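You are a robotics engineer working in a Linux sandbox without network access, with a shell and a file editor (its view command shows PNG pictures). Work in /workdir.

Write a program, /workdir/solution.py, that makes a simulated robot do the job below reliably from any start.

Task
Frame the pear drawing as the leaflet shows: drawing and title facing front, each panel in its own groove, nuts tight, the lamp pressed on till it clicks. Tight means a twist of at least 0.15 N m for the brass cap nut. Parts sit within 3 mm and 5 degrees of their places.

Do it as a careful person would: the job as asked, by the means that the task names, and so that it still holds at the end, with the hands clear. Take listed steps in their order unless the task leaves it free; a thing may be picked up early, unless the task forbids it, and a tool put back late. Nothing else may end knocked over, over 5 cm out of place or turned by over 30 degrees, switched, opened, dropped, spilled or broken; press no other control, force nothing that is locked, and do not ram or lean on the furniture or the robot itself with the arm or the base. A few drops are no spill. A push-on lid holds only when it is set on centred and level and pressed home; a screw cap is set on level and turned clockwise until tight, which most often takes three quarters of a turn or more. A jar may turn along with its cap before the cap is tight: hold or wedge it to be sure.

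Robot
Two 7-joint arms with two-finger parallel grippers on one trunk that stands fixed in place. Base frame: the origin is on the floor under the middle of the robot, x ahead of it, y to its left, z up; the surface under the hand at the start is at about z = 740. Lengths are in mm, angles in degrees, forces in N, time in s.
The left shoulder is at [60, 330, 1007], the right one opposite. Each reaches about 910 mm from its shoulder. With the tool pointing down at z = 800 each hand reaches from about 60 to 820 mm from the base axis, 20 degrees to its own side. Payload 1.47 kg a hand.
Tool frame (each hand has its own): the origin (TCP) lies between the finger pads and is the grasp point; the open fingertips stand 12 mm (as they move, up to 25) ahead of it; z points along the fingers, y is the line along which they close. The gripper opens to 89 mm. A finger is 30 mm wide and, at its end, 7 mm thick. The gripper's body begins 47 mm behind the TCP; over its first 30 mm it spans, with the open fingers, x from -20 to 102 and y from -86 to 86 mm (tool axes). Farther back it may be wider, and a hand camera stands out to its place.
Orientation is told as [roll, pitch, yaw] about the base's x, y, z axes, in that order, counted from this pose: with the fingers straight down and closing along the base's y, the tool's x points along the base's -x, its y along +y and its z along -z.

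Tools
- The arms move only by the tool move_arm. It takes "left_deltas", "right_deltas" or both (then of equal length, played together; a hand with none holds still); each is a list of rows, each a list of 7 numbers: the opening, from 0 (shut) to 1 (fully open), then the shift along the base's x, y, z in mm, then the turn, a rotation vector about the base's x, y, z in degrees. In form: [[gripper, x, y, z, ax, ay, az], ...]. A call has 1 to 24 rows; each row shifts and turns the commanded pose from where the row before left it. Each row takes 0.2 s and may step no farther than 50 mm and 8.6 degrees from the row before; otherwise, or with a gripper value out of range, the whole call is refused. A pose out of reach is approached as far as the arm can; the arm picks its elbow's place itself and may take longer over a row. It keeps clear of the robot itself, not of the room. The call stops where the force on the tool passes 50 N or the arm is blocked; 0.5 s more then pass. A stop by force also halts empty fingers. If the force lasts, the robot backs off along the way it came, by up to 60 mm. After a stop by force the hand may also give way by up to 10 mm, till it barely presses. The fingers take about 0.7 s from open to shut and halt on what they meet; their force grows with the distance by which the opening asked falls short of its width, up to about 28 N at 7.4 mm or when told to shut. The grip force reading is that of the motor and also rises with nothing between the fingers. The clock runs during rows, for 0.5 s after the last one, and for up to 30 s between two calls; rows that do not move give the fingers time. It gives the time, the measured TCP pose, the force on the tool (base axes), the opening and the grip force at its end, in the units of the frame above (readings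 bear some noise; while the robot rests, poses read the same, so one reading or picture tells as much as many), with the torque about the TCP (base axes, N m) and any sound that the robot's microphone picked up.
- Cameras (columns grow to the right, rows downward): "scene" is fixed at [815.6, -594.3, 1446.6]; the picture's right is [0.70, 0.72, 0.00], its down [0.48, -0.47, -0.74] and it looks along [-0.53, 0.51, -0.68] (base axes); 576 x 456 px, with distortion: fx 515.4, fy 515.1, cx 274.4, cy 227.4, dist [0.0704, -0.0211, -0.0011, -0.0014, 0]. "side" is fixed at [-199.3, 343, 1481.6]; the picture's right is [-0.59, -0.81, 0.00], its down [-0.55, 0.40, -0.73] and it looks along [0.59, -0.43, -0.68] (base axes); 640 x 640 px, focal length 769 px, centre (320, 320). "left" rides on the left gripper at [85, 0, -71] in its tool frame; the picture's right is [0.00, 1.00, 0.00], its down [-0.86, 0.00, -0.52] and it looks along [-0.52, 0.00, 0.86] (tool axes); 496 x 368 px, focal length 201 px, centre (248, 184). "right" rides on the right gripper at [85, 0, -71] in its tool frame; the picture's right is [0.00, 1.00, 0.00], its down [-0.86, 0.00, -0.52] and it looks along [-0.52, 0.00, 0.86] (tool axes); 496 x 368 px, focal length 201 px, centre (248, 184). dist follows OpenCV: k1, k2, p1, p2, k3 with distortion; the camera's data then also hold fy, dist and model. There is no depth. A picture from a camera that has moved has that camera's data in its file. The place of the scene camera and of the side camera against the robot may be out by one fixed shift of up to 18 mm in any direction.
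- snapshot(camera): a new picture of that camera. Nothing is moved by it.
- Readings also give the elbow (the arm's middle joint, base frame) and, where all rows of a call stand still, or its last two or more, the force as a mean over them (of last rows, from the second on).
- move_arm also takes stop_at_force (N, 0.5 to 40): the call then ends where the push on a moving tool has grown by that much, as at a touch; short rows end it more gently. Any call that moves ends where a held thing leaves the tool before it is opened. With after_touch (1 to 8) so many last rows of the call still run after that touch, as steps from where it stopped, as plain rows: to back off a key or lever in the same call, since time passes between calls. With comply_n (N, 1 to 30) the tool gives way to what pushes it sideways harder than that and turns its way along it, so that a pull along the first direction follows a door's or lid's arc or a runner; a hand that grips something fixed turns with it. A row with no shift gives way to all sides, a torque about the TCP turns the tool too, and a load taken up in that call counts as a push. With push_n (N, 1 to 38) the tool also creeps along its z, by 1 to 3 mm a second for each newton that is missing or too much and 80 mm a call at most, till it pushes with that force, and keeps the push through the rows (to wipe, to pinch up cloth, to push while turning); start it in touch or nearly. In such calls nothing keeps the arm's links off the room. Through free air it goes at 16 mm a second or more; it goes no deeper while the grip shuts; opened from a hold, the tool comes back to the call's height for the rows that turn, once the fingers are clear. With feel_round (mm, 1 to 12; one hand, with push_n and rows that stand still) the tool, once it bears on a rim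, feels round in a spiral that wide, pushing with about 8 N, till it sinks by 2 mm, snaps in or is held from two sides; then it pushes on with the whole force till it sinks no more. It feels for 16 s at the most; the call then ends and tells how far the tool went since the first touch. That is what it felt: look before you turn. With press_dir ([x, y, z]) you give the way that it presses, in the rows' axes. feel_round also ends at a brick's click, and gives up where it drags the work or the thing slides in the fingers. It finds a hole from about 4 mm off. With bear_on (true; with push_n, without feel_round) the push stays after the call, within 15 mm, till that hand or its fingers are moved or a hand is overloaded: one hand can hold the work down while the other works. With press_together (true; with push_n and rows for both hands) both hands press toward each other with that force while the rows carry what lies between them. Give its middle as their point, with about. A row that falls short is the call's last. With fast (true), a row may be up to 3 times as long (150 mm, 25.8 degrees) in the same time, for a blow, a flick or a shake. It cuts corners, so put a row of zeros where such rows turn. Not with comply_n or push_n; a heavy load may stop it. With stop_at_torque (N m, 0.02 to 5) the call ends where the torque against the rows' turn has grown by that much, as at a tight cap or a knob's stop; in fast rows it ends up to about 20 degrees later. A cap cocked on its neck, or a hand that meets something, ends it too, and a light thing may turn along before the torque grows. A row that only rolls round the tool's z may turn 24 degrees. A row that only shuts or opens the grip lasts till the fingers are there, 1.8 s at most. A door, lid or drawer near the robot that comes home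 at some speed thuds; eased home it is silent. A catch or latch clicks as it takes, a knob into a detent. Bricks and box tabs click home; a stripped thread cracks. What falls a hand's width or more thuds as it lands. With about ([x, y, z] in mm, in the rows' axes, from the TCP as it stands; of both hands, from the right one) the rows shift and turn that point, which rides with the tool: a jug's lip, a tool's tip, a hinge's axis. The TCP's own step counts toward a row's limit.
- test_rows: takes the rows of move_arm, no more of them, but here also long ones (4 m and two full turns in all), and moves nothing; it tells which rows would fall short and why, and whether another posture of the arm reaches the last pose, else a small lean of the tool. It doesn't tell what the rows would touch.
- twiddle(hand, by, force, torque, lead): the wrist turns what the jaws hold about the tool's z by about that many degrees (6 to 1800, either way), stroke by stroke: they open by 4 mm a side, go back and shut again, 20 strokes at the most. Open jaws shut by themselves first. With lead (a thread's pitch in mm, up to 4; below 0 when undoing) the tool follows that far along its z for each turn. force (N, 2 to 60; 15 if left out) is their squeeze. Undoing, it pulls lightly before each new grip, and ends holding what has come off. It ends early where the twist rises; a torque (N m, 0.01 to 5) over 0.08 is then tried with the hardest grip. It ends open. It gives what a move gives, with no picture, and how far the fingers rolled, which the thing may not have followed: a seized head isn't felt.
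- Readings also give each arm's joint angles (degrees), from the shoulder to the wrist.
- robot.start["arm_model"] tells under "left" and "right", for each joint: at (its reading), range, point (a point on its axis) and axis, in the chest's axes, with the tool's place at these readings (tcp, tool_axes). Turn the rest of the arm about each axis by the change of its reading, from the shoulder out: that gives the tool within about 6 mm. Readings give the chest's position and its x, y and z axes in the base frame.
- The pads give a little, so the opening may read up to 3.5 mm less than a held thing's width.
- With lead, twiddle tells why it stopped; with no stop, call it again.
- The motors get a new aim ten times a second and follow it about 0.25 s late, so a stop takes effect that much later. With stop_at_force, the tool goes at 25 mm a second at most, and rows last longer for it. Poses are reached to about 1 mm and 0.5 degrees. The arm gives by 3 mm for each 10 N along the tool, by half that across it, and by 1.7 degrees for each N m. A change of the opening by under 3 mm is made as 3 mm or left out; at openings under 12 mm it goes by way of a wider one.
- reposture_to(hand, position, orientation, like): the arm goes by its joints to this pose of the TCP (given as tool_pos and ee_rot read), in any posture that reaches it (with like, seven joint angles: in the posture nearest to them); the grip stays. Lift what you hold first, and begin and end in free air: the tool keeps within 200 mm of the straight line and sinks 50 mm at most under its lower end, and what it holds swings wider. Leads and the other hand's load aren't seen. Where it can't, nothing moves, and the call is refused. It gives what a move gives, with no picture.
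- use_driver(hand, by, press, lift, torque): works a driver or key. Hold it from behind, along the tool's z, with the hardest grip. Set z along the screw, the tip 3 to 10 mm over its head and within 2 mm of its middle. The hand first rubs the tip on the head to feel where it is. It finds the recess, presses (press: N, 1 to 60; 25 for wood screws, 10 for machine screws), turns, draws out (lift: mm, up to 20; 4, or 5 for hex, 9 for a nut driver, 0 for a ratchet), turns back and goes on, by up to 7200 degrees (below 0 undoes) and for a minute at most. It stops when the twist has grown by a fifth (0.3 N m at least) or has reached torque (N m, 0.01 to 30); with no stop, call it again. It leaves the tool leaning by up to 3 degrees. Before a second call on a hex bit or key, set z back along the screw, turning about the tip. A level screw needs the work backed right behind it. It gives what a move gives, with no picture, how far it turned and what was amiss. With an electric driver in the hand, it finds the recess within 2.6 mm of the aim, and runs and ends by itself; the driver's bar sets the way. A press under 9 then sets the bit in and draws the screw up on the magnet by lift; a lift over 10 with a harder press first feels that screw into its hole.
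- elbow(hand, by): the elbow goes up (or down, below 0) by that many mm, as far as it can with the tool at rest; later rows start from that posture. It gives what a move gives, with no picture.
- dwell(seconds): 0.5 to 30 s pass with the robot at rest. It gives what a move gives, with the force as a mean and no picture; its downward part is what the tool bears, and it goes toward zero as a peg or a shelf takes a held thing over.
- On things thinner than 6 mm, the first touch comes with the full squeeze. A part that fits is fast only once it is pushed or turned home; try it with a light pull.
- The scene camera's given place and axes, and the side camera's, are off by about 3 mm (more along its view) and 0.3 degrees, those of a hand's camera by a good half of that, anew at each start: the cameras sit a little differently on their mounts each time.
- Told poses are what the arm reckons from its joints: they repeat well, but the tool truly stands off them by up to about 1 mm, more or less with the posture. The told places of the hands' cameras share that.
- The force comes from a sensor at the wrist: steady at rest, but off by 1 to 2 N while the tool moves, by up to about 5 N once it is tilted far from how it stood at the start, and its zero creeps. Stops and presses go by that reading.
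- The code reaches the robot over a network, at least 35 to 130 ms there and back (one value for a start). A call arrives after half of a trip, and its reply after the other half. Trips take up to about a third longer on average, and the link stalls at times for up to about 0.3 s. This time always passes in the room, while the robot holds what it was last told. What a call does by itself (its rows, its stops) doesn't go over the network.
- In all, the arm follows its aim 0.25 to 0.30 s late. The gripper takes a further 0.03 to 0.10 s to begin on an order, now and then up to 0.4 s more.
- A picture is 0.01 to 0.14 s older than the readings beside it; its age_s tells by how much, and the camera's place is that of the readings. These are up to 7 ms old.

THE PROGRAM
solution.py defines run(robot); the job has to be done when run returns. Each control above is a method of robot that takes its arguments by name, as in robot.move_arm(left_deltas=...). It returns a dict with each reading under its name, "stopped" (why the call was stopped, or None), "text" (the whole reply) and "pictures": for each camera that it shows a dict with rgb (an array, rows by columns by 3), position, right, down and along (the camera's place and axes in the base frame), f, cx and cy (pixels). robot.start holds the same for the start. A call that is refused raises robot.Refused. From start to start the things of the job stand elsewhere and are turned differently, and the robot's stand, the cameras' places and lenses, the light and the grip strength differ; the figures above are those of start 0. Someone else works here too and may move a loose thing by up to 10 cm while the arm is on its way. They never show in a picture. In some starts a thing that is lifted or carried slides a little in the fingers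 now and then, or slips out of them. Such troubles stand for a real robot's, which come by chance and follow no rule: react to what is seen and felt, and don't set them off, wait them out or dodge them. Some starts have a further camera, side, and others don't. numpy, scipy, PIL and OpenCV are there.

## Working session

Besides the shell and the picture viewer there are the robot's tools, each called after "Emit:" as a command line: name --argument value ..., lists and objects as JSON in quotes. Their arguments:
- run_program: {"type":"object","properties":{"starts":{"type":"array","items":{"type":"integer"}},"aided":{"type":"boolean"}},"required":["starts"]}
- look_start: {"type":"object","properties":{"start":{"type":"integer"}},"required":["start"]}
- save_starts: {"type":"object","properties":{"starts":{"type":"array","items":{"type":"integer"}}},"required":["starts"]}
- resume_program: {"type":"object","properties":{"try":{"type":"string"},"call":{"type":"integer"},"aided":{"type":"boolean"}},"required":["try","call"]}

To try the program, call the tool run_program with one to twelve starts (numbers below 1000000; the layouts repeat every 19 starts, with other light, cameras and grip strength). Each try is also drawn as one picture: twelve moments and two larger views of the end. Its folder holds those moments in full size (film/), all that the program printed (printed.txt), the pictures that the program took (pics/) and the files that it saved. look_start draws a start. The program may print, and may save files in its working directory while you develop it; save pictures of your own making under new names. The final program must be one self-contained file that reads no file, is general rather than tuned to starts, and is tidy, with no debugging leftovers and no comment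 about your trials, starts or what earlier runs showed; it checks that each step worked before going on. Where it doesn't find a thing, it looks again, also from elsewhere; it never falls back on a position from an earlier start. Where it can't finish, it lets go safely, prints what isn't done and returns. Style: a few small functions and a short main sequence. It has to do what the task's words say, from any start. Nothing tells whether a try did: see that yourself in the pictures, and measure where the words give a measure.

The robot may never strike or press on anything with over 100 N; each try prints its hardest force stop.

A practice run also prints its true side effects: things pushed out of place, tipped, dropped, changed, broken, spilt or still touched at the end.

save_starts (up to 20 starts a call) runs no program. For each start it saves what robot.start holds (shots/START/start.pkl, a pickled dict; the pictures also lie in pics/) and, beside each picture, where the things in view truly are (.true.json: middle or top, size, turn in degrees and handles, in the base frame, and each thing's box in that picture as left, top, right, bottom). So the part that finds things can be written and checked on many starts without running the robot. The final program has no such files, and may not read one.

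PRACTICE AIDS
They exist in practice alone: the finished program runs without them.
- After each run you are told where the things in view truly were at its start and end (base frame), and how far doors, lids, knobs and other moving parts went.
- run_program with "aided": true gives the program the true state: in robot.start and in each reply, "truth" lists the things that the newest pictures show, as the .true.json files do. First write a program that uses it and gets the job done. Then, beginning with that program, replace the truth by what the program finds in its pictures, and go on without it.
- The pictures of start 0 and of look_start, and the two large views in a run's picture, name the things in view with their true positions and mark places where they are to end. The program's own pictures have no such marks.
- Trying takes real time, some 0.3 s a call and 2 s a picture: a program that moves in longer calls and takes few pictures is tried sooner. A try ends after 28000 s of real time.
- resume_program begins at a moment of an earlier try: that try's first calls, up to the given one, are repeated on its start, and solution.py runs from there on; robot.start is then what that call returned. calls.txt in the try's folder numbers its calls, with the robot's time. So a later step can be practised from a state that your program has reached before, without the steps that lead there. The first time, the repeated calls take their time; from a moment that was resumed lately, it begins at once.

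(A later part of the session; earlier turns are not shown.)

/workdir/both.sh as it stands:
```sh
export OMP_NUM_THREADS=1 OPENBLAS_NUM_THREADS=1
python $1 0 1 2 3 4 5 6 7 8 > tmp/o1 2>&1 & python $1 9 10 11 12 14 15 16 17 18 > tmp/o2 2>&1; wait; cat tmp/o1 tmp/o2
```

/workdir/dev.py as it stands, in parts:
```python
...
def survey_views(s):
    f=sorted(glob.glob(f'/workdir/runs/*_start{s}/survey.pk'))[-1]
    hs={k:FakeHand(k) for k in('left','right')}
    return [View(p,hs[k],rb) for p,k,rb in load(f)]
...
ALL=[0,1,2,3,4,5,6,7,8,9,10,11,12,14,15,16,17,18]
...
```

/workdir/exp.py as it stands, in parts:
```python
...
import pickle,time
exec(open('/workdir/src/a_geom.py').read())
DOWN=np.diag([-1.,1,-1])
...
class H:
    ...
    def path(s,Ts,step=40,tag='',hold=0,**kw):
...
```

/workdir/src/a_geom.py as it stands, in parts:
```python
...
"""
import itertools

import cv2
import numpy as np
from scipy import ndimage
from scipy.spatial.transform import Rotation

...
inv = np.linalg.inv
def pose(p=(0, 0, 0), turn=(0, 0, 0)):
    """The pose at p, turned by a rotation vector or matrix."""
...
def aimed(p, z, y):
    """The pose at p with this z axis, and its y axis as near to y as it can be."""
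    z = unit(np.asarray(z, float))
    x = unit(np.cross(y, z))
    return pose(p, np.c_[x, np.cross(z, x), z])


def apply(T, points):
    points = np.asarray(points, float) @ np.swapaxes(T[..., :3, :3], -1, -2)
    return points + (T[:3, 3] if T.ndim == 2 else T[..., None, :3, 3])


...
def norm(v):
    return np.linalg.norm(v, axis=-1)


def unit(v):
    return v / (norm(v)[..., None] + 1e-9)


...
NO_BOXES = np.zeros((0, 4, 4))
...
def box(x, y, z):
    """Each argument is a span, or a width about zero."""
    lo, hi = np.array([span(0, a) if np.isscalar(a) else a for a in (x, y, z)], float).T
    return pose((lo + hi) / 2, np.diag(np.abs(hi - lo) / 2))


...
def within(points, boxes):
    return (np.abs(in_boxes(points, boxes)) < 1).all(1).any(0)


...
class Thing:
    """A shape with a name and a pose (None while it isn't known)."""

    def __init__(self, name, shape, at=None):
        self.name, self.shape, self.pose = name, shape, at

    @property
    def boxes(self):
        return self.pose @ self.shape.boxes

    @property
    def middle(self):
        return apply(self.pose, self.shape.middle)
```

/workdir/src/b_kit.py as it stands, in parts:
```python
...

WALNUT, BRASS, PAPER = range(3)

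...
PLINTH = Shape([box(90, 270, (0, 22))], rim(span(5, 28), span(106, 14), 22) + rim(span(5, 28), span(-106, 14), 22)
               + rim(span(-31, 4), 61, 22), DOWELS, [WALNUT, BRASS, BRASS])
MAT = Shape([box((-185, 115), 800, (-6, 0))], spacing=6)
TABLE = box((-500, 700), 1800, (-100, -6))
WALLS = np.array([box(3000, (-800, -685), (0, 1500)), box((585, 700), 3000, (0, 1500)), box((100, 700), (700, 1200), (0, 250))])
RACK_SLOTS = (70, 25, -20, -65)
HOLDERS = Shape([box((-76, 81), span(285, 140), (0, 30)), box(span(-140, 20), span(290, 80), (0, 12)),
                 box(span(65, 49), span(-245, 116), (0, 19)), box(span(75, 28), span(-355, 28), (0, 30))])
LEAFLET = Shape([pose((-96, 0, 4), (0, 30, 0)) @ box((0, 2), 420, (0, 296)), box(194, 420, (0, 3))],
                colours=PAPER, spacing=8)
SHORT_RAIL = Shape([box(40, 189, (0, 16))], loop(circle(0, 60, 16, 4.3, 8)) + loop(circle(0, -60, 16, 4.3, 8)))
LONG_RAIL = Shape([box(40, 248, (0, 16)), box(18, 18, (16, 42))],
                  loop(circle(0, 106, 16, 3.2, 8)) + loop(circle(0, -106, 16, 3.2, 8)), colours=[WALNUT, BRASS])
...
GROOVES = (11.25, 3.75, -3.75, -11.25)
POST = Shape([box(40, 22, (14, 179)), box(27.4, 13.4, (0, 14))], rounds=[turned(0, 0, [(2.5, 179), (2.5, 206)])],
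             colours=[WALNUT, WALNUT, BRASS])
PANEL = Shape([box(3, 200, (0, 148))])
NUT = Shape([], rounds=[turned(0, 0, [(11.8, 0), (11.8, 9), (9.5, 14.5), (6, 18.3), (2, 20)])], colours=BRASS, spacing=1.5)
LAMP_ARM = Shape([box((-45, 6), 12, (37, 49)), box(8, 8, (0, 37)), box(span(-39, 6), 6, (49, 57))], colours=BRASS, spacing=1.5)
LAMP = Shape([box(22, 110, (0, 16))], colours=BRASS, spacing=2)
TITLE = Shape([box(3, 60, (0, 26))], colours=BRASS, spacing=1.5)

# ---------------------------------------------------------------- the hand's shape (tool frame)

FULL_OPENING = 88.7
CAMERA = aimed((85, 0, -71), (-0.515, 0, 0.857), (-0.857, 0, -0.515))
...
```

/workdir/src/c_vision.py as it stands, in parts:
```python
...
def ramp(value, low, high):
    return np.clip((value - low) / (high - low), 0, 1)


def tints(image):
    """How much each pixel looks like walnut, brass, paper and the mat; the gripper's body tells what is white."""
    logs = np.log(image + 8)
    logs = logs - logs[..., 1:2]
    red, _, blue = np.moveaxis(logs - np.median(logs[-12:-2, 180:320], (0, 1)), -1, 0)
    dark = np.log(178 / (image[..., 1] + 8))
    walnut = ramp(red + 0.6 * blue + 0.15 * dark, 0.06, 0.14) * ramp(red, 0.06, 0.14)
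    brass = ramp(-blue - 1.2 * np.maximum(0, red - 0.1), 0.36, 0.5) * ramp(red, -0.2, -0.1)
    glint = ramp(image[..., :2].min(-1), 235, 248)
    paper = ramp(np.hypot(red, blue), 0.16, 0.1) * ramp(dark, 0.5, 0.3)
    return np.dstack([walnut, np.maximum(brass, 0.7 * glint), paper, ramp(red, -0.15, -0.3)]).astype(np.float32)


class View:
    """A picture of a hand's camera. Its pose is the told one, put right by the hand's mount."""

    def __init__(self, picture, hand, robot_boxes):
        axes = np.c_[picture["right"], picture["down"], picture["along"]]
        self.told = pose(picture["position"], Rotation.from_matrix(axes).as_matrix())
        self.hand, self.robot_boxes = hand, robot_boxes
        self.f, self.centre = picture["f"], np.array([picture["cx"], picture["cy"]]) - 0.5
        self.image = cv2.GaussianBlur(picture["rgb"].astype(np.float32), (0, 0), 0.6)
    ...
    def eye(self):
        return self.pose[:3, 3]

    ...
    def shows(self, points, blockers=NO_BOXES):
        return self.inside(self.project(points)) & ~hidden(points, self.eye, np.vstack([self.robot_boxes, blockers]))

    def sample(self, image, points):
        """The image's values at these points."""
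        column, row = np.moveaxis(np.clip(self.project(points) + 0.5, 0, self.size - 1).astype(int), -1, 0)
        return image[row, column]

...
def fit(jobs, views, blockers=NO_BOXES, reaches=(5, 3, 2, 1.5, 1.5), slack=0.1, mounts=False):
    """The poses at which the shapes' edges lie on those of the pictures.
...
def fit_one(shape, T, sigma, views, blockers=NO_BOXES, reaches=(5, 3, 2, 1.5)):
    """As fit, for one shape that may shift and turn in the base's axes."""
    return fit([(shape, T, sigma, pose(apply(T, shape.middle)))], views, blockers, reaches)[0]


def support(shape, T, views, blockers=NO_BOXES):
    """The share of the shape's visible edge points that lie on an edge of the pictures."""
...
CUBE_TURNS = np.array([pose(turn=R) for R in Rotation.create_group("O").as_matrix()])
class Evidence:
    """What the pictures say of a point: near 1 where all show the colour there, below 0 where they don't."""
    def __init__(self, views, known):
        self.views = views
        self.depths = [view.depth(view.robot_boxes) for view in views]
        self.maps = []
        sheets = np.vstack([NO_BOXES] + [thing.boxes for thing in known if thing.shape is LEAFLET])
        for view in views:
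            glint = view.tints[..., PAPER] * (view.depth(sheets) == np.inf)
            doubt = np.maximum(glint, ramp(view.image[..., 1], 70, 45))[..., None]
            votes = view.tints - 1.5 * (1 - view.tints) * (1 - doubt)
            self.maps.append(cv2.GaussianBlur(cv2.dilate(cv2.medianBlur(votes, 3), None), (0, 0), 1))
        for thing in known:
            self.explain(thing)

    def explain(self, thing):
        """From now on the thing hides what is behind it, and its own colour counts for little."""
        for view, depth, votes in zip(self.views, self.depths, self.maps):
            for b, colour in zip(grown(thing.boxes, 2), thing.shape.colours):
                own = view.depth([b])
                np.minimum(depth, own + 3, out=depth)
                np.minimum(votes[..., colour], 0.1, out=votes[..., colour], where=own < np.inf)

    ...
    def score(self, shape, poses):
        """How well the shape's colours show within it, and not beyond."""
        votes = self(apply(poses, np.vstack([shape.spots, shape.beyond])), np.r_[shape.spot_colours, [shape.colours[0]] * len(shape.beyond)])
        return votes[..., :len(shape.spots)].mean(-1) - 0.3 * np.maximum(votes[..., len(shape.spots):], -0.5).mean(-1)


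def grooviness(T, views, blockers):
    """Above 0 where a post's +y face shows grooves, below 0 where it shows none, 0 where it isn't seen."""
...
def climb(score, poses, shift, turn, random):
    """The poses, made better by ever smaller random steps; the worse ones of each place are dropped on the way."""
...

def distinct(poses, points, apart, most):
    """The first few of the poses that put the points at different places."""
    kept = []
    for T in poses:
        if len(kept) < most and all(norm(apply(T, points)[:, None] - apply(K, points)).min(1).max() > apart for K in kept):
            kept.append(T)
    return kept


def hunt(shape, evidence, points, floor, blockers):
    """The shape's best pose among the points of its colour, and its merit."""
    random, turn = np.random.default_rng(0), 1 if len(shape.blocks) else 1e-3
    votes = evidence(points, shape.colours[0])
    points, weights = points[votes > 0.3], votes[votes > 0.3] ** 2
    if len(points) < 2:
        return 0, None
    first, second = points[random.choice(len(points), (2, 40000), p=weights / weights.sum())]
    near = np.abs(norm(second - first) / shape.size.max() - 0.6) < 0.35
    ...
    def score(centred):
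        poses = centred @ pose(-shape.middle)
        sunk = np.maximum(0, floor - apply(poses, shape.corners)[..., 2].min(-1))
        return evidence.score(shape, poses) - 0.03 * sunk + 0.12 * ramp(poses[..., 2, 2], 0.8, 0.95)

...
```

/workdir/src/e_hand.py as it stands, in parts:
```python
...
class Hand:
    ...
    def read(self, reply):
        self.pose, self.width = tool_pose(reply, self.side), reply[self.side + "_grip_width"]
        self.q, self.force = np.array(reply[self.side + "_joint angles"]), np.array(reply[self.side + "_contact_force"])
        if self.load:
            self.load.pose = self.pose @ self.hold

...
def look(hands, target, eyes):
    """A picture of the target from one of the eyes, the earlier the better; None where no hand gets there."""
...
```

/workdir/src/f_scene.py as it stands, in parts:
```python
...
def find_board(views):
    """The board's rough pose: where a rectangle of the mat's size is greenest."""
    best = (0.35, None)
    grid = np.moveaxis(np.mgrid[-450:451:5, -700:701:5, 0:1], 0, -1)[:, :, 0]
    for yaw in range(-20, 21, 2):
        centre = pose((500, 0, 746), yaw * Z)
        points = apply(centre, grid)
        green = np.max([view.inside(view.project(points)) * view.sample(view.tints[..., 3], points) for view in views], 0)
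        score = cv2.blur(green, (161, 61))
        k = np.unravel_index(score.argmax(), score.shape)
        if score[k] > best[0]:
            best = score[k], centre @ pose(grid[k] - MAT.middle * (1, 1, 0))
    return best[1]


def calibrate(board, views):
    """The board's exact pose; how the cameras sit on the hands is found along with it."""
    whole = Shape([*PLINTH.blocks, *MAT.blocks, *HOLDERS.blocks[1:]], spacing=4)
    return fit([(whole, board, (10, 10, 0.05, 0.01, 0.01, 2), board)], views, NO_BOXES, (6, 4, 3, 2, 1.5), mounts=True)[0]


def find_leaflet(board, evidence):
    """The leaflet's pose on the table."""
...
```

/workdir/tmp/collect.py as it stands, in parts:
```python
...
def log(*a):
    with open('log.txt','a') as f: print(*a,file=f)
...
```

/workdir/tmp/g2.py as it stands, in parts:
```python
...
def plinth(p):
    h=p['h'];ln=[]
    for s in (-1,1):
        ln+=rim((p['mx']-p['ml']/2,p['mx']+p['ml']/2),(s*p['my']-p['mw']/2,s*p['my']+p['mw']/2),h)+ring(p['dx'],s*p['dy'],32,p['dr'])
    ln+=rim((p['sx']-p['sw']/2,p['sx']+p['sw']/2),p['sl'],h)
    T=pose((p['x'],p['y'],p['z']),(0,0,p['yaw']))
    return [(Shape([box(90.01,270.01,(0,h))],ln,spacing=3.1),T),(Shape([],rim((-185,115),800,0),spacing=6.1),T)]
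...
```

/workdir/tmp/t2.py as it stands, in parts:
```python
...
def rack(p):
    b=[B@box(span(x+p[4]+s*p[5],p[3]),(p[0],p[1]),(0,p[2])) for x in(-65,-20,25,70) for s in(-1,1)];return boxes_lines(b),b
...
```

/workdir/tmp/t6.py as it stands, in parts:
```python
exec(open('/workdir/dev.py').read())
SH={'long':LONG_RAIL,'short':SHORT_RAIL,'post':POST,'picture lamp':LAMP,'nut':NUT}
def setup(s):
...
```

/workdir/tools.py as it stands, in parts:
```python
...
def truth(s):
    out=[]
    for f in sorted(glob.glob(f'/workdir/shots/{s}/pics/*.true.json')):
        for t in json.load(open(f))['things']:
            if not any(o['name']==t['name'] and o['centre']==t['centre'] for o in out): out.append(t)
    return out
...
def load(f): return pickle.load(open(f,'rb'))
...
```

```bash
cd /workdir
python - <<'EOF'
s=open('src/a_geom.py').read()
s=s.replace('''    """A shape with a name and a pose (None while it isn't known)."""

    def __init__(self, name, shape, at=None):
        self.name, self.shape, self.pose = name, shape, at
''','''    """A shape with a name, a pose (None while it isn't known) and the seat that it has been put in."""

    def __init__(self, name, shape, at=None):
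        self.name, self.shape, self.pose, self.seat = name, shape, at, None
''')
s+='''

def boxes_of(things):
    return np.vstack([NO_BOXES] + [thing.boxes for thing in things if thing.pose is not None])
'''
open('src/a_geom.py','w').write(s)

s=open('src/b_kit.py').read()
s=s.replace('''

# ---------------------------------------------------------------- the hand's''','''
PANELS = ("backing board", "pear drawing", "window mount", "clear pane")
PARTS = [("short rail", SHORT_RAIL), ("post", POST), ("post", POST), ("long rail", LONG_RAIL), ("nut", NUT), ("nut", NUT),
         ("lamp arm", LAMP_ARM), ("lamp", LAMP), ("title", TITLE)] + [(name, PANEL) for name in PANELS]
HOMES = {"lamp arm": pose((75, -355, 3)), "title": pose((-140, 290, 4))}


@dataclass(eq=False)
class Seat:
    """Where a part goes, in the plinth's frame."""
    name: str
    at: tuple
    depth: float  # how far the part goes in from where it would first meet a rim
    on: str  # what it goes into
    turns: tuple = (0,)  # the turns about z at which it fits
    gap: float = 0  # how far above the seat the fingers let go
    top: tuple = (0, 0, 0)  # where it is pressed, in its own frame

    def poses(self, plinth):
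        return [plinth @ pose(self.at, turn * Z) for turn in self.turns]


# The leaflet's steps; the seats within one step may be filled in any order.
STEPS = [[Seat("short rail", (5, 0, 22), 10, "plinth", (0, 180), top=(0, 0, 16))],
         [Seat("post", (5, y, 8), 14, "plinth", (turn,), top=(0, 0, 206)) for y, turn in ((-106, 0), (106, 180))],
         *[[Seat(name, (5 + x, 0, 38), 149, "post", gap=20, top=(0, 0, 148))] for name, x in zip(PANELS, GROOVES)],
         [Seat("long rail", (5, 0, 187), 27, "post", (0, 180), top=(0, 0, 42))],
         [Seat("nut", (5, y, 203), 11, "post", tuple(range(0, 360, 30)), gap=6) for y in (-106, 106)],
         [Seat("lamp arm", (5, 0, 203), 26, "long rail", top=(0, 0, 49))],
         [Seat("lamp", (-34, 0, 252), 8, "lamp arm", (0, 180), top=(0, 0, 16))],
         [Seat("title", (-31, 0, 14), 8, "plinth", top=(0, 0, 26))]]


# ---------------------------------------------------------------- the hand's''')
open('src/b_kit.py','w').write(s)
s=open('src/a_geom.py').read()
s=s.replace("import itertools\n","import functools\nimport itertools\nfrom dataclasses import dataclass\n").replace("from scipy import ndimage\n","")
open('src/a_geom.py','w').write(s)

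s=open('src/c_vision.py').read()
a=s.index("def tints(");b=s.index("class View")
s=s[:a]+'''def tints(image):
    """How much each pixel looks like each of the colours; the gripper's body tells what is white."""
    logs = np.log(image + 8)
    logs = logs - logs[..., 1:2]
    red, _, blue = np.moveaxis(logs - np.median(logs[-12:-2, 180:320], (0, 1)), -1, 0)
    dark = np.log(178 / (image[..., 1] + 8))
    walnut = ramp(red + 0.6 * blue + 0.15 * dark, 0.06, 0.14) * ramp(red, 0.06, 0.14)
    brass = ramp(-blue - 1.2 * np.maximum(0, red - 0.1), 0.36, 0.5) * ramp(red, -0.2, -0.1)
    glint = 0.7 * ramp(image[..., :2].min(-1), 235, 248)
    paper = ramp(np.hypot(red, blue), 0.16, 0.1) * ramp(dark, 0.5, 0.3)
    brown = ramp(red, 0.12, 0.18) * ramp(blue, -0.15, -0.25)
    return np.dstack([walnut, np.maximum(brass, glint), paper, ramp(blue, 0.04, 0.1), brown, ramp(red, -0.15, -0.3)]).astype(np.float32)


'''+s[b:]
s=s.replace("votes = view.tints - 1.5 * (1 - view.tints) * (1 - doubt)","votes = (view.tints - 1.5 * (1 - view.tints) * (1 - doubt))[..., :4].copy()")
s=s.replace("sheets = np.vstack([NO_BOXES] + [thing.boxes for thing in known if thing.shape is LEAFLET])","sheets = boxes_of(thing for thing in known if thing.shape is LEAFLET)")
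a=s.index("def hunt(")
s=s[:a]+'''def likeliness(shape, poses, evidence, floor):
    """The evidence for each pose, with a liking for upright ones and none for those sunk into the table."""
    sunk = np.maximum(0, floor - apply(poses, shape.corners)[..., 2].min(-1))
    return evidence.score(shape, poses) - 0.03 * sunk + 0.12 * ramp(poses[..., 2, 2], 0.8, 0.95)


def best_fit(shape, poses, evidence, floor, blockers, reaches):
    """The best of the fits that begin at these poses, and its merit: about 1 for a true one."""
    found = []
    for T in poses:
        T = fit_one(shape, T, [4] * 3 + [1e-3 if shape is NUT else 6] * 3, evidence.views, blockers, reaches)
        merit = 0.5 * likeliness(shape, T, evidence, floor) + support(shape, T, evidence.views, blockers)
        found.append((merit + (0.1 * grooviness(T, evidence.views, blockers) if shape is POST else 0), T))
    return max(found, key=lambda option: option[0])


def hunt(shape, evidence, points, floor, blockers):
    """The shape's best pose among the points of its colour, after its merit."""
    random, lengthwise = np.random.default_rng(0), np.eye(3)[shape.size.argmax()]
    votes = evidence(points, shape.colours[0])
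    points, weights = points[votes > 0.3], votes[votes > 0.3] ** 2
    if len(points) < 2:
        return 0, None
    first, second = points[random.choice(len(points), (2, 40000), p=weights / weights.sum())]
    near = np.abs(norm(second - first) / shape.size.max() - 0.6) < 0.35
    seeds, back = np.array([pose(p) for p in first[:300]]), pose(-shape.middle)
    if shape is not NUT and near.any():
        turns = CUBE_TURNS[np.abs(CUBE_TURNS[:, 2, :3] @ lengthwise) > 0.5]
        seeds = np.array([aimed((a + b) / 2, b - a, Z + 0.01) for a, b in zip(first[near][:1000], second[near])])
        seeds = (seeds[:, None] @ turns[random.integers(8, size=(len(seeds), 3))]).reshape(-1, 4, 4)
    rough = climb(lambda poses: likeliness(shape, poses @ back, evidence, floor), seeds,
                  shape.size.max() / 14 + 2, 18 * (shape is not NUT), random)
    merit, T = best_fit(shape, distinct(rough, 12, 7) @ back, evidence, floor, blockers, (5, 3, 1.5))
    rolls = np.array([inv(back) @ pose(turn=flip * np.roll(lengthwise, 1)) @ pose(turn=roll * lengthwise) @ back
                      for roll in range(0, 360, 30) for flip in (0, 180)])
    for _ in range(2 * (shape is not NUT)):
        before, (merit, T) = merit, best_fit(shape, T @ rolls, evidence, floor, blockers, (4, 2, 1.5))
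        if merit > max(1, before - 0.02) and merit < before + 0.1:
            break
    return best_fit(shape, [T], evidence, floor, blockers, (2, 1.5))
'''
a=s.index("def distinct(");b=s.index("def likeliness")
s=s[:a]+'''def distinct(poses, apart, most):
    """The first few of the poses that lie apart from each other."""
    kept = []
    for T in poses:
        if len(kept) < most and all(norm(T[:3, 3] - K[:3, 3]) > apart for K in kept):
            kept.append(T)
    return np.array(kept)


'''+s[b:]
open('src/c_vision.py','w').write(s)
s=open('src/b_kit.py').read()
s=s.replace("WALNUT, BRASS, PAPER = range(3)","WALNUT, BRASS, PAPER, BLUE, BROWN, GREEN = range(6)")
open('src/b_kit.py','w').write(s)

s=open('src/f_scene.py').read()
s=s.replace("view.tints[..., 3]","view.tints[..., GREEN]")
s+='''

def rack_order(views, slots, names):
    """Which of the named panels stands in which slot: each but the pane has a colour of its own."""
    looks = []
    for k, T in enumerate(slots):
        border = apply(T, [(0, y, 139) for y in range(-90, 91, 10)])
        others = np.vstack([NO_BOXES] + [S @ PANEL.boxes for S in slots[:k] + slots[k + 1:]])
        facing = [view for view in views if abs(unit(view.eye - border[9]) @ T[:3, 0]) > 0.2]
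        seen = np.vstack([np.zeros(6)] + [view.sample(view.tints, border[view.shows(border, others)]) for view in facing]).mean(0)
        looks.append(dict(zip(PANELS, (seen[BROWN], seen[PAPER], seen[BLUE], 0))))
    return max(itertools.permutations(names), key=lambda order: sum(look[name] for look, name in zip(looks, order)))


class Scene:
    """What is known of the things on the table."""

    def __init__(self):
        self.board, self.known = None, False
        self.plinth, self.holders = Thing("plinth", PLINTH), Thing("holders", HOLDERS)
        self.leaflet = Thing("leaflet", LEAFLET)
        self.parts = [Thing(name, shape) for name, shape in PARTS]

    def loose(self):
        return [part for part in self.parts if not part.seat and part.pose is not None]

    def fixed(self):
        return [self.plinth, self.holders] + [part for part in self.parts if part.seat]

    def others(self, *but):
        """The boxes of all things but these."""
        return boxes_of(thing for thing in self.fixed() + self.loose() + [self.leaflet] if thing not in but)

    def boxes(self, *but):
        """All that an arm has to keep clear of; before a survey that is all the space low over the table."""
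        unknown = NO_BOXES if self.known else [box((170, 1200), 2000, (700, 1020))]
        if self.board is None:
            return np.array(unknown)
        return np.vstack([unknown, self.board @ np.vstack([[TABLE], MAT.boxes, WALLS]), self.others(*but)])

    def floor(self, point):
        """The height of the mat or the table under a point."""
        on_mat = within([apply(inv(self.board), point) * (1, 1, 0) - Z], MAT.boxes)[0]
        return self.board[2, 3] - 6 * (not on_mat)

    def find(self, views):
        """Finds the leaflet and the parts that aren't in their seats; those that don't show are left without a pose."""
        self.plinth.pose = self.holders.pose = self.board = calibrate(self.board, views)
        for thing in self.loose() + [self.leaflet]:
            thing.pose = None
        self.find_panels(views)
        self.leaflet.pose = find_leaflet(self.board, Evidence(views, self.fixed() + self.loose()))
        evidence, floor = Evidence(views, self.fixed() + self.loose() + [self.leaflet]), self.board[2, 3] - 6
        wanted = [part for part in self.parts if part.pose is None and part.name not in PANELS]
        for part in [part for part in wanted if part.name in HOMES]:
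            merit, T = best_fit(part.shape, [self.board @ HOMES[part.name]], evidence, floor, self.others(self.holders), (2, 1.5))
            if merit > 0.5:
                part.pose = self.board @ HOMES[part.name]
                evidence.explain(part)
        grid = apply(self.board, np.mgrid[-240:330:6, -560:560:6, 0:130:6].reshape(3, -1).T)
        for colour in (WALNUT, BRASS):
            points = grid[evidence(grid, colour) > 0.3]
            while shapes := {part.shape: part for part in wanted if part.pose is None and part.shape.colours[0] == colour}:
                options = [(*hunt(shape, evidence, points, floor, self.others()), part) for shape, part in shapes.items()]
                merit, T, part = max(options, key=lambda option: option[0] + option[2].shape.size.max() / 600)
                if merit < 0.75:
                    break
                part.pose = self.settled(part.shape, T, views)
                evidence.explain(part)
        self.known = True

    def find_panels(self, views):
        """Finds the panels in the rack."""
        wanted = {part.name: part for part in self.parts if part.name in PANELS and not part.seat}
        slots = [self.board @ pose((x, 285, 4)) for x in RACK_SLOTS]
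        if len(wanted) == len(slots):
            self.rack = dict(zip(rack_order(views, slots, PANELS), slots))
        jobs = [(PANEL, self.rack[name], (1, 2, 0.3, 0.1, 2, 0.5), self.rack[name]) for name in wanted]
        for part, T in zip(wanted.values(), fit(jobs, views, self.others(), (4, 3, 2, 1.5)) if jobs else ()):
            part.pose = T

    def settled(self, shape, T, views):
        """The pose put right where the thing plainly stands on the mat or the table."""
        level = pose(T[:3, 3] * (1, 1, 0) + self.floor(T[:3, 3]) * Z) @ aimed((0, 0, 0), Z, T[:3, 1])
        if shape in (NUT, LAMP) and T[2, 2] > 0.97 and abs(T[2, 3] - level[2, 3]) < 8:
            return fit_one(shape, level, (3, 3, 1e-3, 1e-3, 1e-3, 3), views, self.others(), (3, 2, 1.5))
        return T
'''
open('src/f_scene.py','w').write(s)
EOF
cat >> dev.py <<'EOF'
def scene_of(s,fresh=False):
    import os
    f=f'/workdir/tmp/scene{s}.pk';sc=Scene()
    if fresh or not os.path.exists(f):
        vs=survey_views(s);sc.board=find_board(vs[:2]);sc.find(vs)
        pickle.dump((sc.board,sc.leaflet.pose,[p.pose for p in sc.parts]),open(f,'wb'))
    B,sc.leaflet.pose,P=load(f);sc.board=sc.plinth.pose=sc.holders.pose=B;sc.known=True
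    for p,T in zip(sc.parts,P): p.pose=T
    return sc
TN={'short rail':'short','long rail':'long','lamp':'picture lamp','nut':'nut','post':'post'}
def terr(t,s):
    if t.pose is None: return None
    c=apply(t.pose,(t.shape.corners.min(0)+t.shape.corners.max(0))/2)
    C=apply(t.pose,t.shape.corners);c2=(C.min(0)+C.max(0))/2
    tr=[x for x in truth(s%19) if TN.get(t.name,t.name) in x['name']]
    return round(float(min([min(norm(c-x['centre']),norm(c2-x['centre'])) for x in tr])),1)
EOF
cat > tmp/t5.py <<'EOF'
exec(open('/workdir/dev.py').read())
_bf=best_fit;hm=[]
def best_fit(shape,poses,*a):
    r=_bf(shape,poses,*a)
    if shape in (TITLE,LAMP_ARM): hm.append(round(float(r[0]),2))
    return r
for s in (list(map(int,sys.argv[1:])) or ALL):
    t0=time.time();hm.clear();sc=scene_of(s,True)
    print(s,round(time.time()-t0),[(p.name[:3],terr(p,s)) for p in sc.parts],hm[:2],flush=True)
EOF
bash both.sh tmp/t5.py | tr -d "'"
```

```text
0 23 [(sho, 3.8), (pos, 2.7), (pos, 1.0), (lon, 1.9), (nut, 0.2), (nut, 0.5), (lam, 1.2), (lam, 1.7), (tit, 1.2), (bac, 1.3), (pea, 1.0), (win, 1.5), (cle, 2.6)] [0.98, 0.56]
1 24 [(sho, 2.8), (pos, 2.4), (pos, 0.9), (lon, 1.1), (nut, 1.7), (nut, 1.7), (lam, 1.4), (lam, 0.4), (tit, 2.6), (bac, 3.1), (pea, 3.0), (win, 2.2), (cle, 3.0)] [1.02, 0.64]
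2 25 [(sho, 2.7), (pos, 2.2), (pos, 2.1), (lon, 1.1), (nut, 2.2), (nut, 2.6), (lam, 2.5), (lam, 3.1), (tit, 2.5), (bac, 2.8), (pea, 2.6), (win, 1.5), (cle, 3.3)] [0.98, 0.55]
3 26 [(sho, 1.3), (pos, 0.5), (pos, 1.0), (lon, 0.8), (nut, None), (nut, 4.0), (lam, 0.7), (lam, 0.6), (tit, 0.9), (bac, 1.4), (pea, 1.4), (win, 2.0), (cle, 1.8)] [1.06, 0.85]
4 25 [(sho, 1.4), (pos, 0.9), (pos, 1.7), (lon, 0.3), (nut, 2.5), (nut, 1.7), (lam, 1.5), (lam, 1.1), (tit, 1.0), (bac, 1.8), (pea, 1.8), (win, 1.5), (cle, 2.2)] [0.89, 0.58]
5 22 [(sho, 1.3), (pos, 3.0), (pos, 2.4), (lon, 0.9), (nut, 2.4), (nut, 2.2), (lam, 1.3), (lam, 3.4), (tit, 1.9), (bac, 2.3), (pea, 3.0), (win, 1.2), (cle, 3.3)] [0.88, 0.57]
6 22 [(sho, 1.3), (pos, 1.4), (pos, 1.0), (lon, 0.9), (nut, 2.3), (nut, 1.9), (lam, 0.8), (lam, 1.2), (tit, 0.8), (bac, 0.6), (pea, 0.8), (win, 0.9), (cle, 0.5)] [1.0, 0.78]
7 24 [(sho, 0.7), (pos, 2.1), (pos, 1.5), (lon, 1.8), (nut, None), (nut, 1.6), (lam, 1.2), (lam, 2.2), (tit, 0.4), (bac, 1.0), (pea, 0.5), (win, 0.6), (cle, 0.6)] [1.07, 0.74]
8 27 [(sho, 1.4), (pos, 0.9), (pos, 1.3), (lon, 1.0), (nut, 2.2), (nut, 2.5), (lam, 0.7), (lam, 2.4), (tit, 1.0), (bac, 1.6), (pea, 1.3), (win, 1.2), (cle, 2.4)] [0.88, 0.63]
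9 25 [(sho, 0.9), (pos, 1.1), (pos, 0.5), (lon, 0.6), (nut, 1.3), (nut, 0.7), (lam, 0.6), (lam, 1.3), (tit, 0.6), (bac, 0.1), (pea, 1.0), (win, 0.9), (cle, 0.6)] [1.06, 0.78]
10 23 [(sho, 1.9), (pos, 0.9), (pos, 0.9), (lon, 0.7), (nut, 0.2), (nut, 2.3), (lam, 0.7), (lam, 1.0), (tit, 0.4), (bac, 1.0), (pea, 1.9), (win, 0.7), (cle, 0.7)] [0.97, 0.57]
11 22 [(sho, 1.4), (pos, 0.8), (pos, 0.9), (lon, 0.4), (nut, 1.3), (nut, 2.1), (lam, 2.1), (lam, 0.5), (tit, 0.1), (bac, 1.8), (pea, 1.2), (win, 1.5), (cle, 1.1)] [1.0, 0.76]
12 24 [(sho, 1.1), (pos, 1.1), (pos, 1.0), (lon, 0.9), (nut, 1.2), (nut, 1.9), (lam, 1.3), (lam, 0.3), (tit, 0.4), (bac, 1.4), (pea, 1.9), (win, 1.4), (cle, 1.5)] [0.94, 0.74]
14 24 [(sho, 1.0), (pos, 0.7), (pos, 0.5), (lon, 0.3), (nut, 1.0), (nut, 1.9), (lam, 0.6), (lam, 0.5), (tit, 1.0), (bac, 2.6), (pea, 2.4), (win, 1.8), (cle, 1.1)] [1.1, 0.78]
15 22 [(sho, 0.9), (pos, 0.9), (pos, 0.9), (lon, 0.8), (nut, 0.2), (nut, 0.2), (lam, 1.0), (lam, 0.4), (tit, 0.5), (bac, 1.3), (pea, 1.4), (win, 1.0), (cle, 1.3)] [0.98, 0.51]
16 22 [(sho, 1.4), (pos, 0.2), (pos, 0.9), (lon, 1.0), (nut, 0.8), (nut, 0.4), (lam, 0.9), (lam, 0.7), (tit, 1.0), (bac, 1.7), (pea, 1.5), (win, 2.0), (cle, 1.9)] [0.92, 0.89]
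17 25 [(sho, 1.2), (pos, 1.1), (pos, 0.9), (lon, 0.5), (nut, 1.9), (nut, 1.3), (lam, 0.6), (lam, 0.6), (tit, 0.5), (bac, 1.1), (pea, 0.9), (win, 1.2), (cle, 0.5)] [1.06, 0.62]
18 24 [(sho, 0.9), (pos, 1.2), (pos, 1.1), (lon, 0.7), (nut, 1.4), (nut, 2.7), (lam, 2.2), (lam, 1.7), (tit, 0.7), (bac, 1.4), (pea, 2.1), (win, 1.2), (cle, 2.2)] [0.92, 0.65]
```

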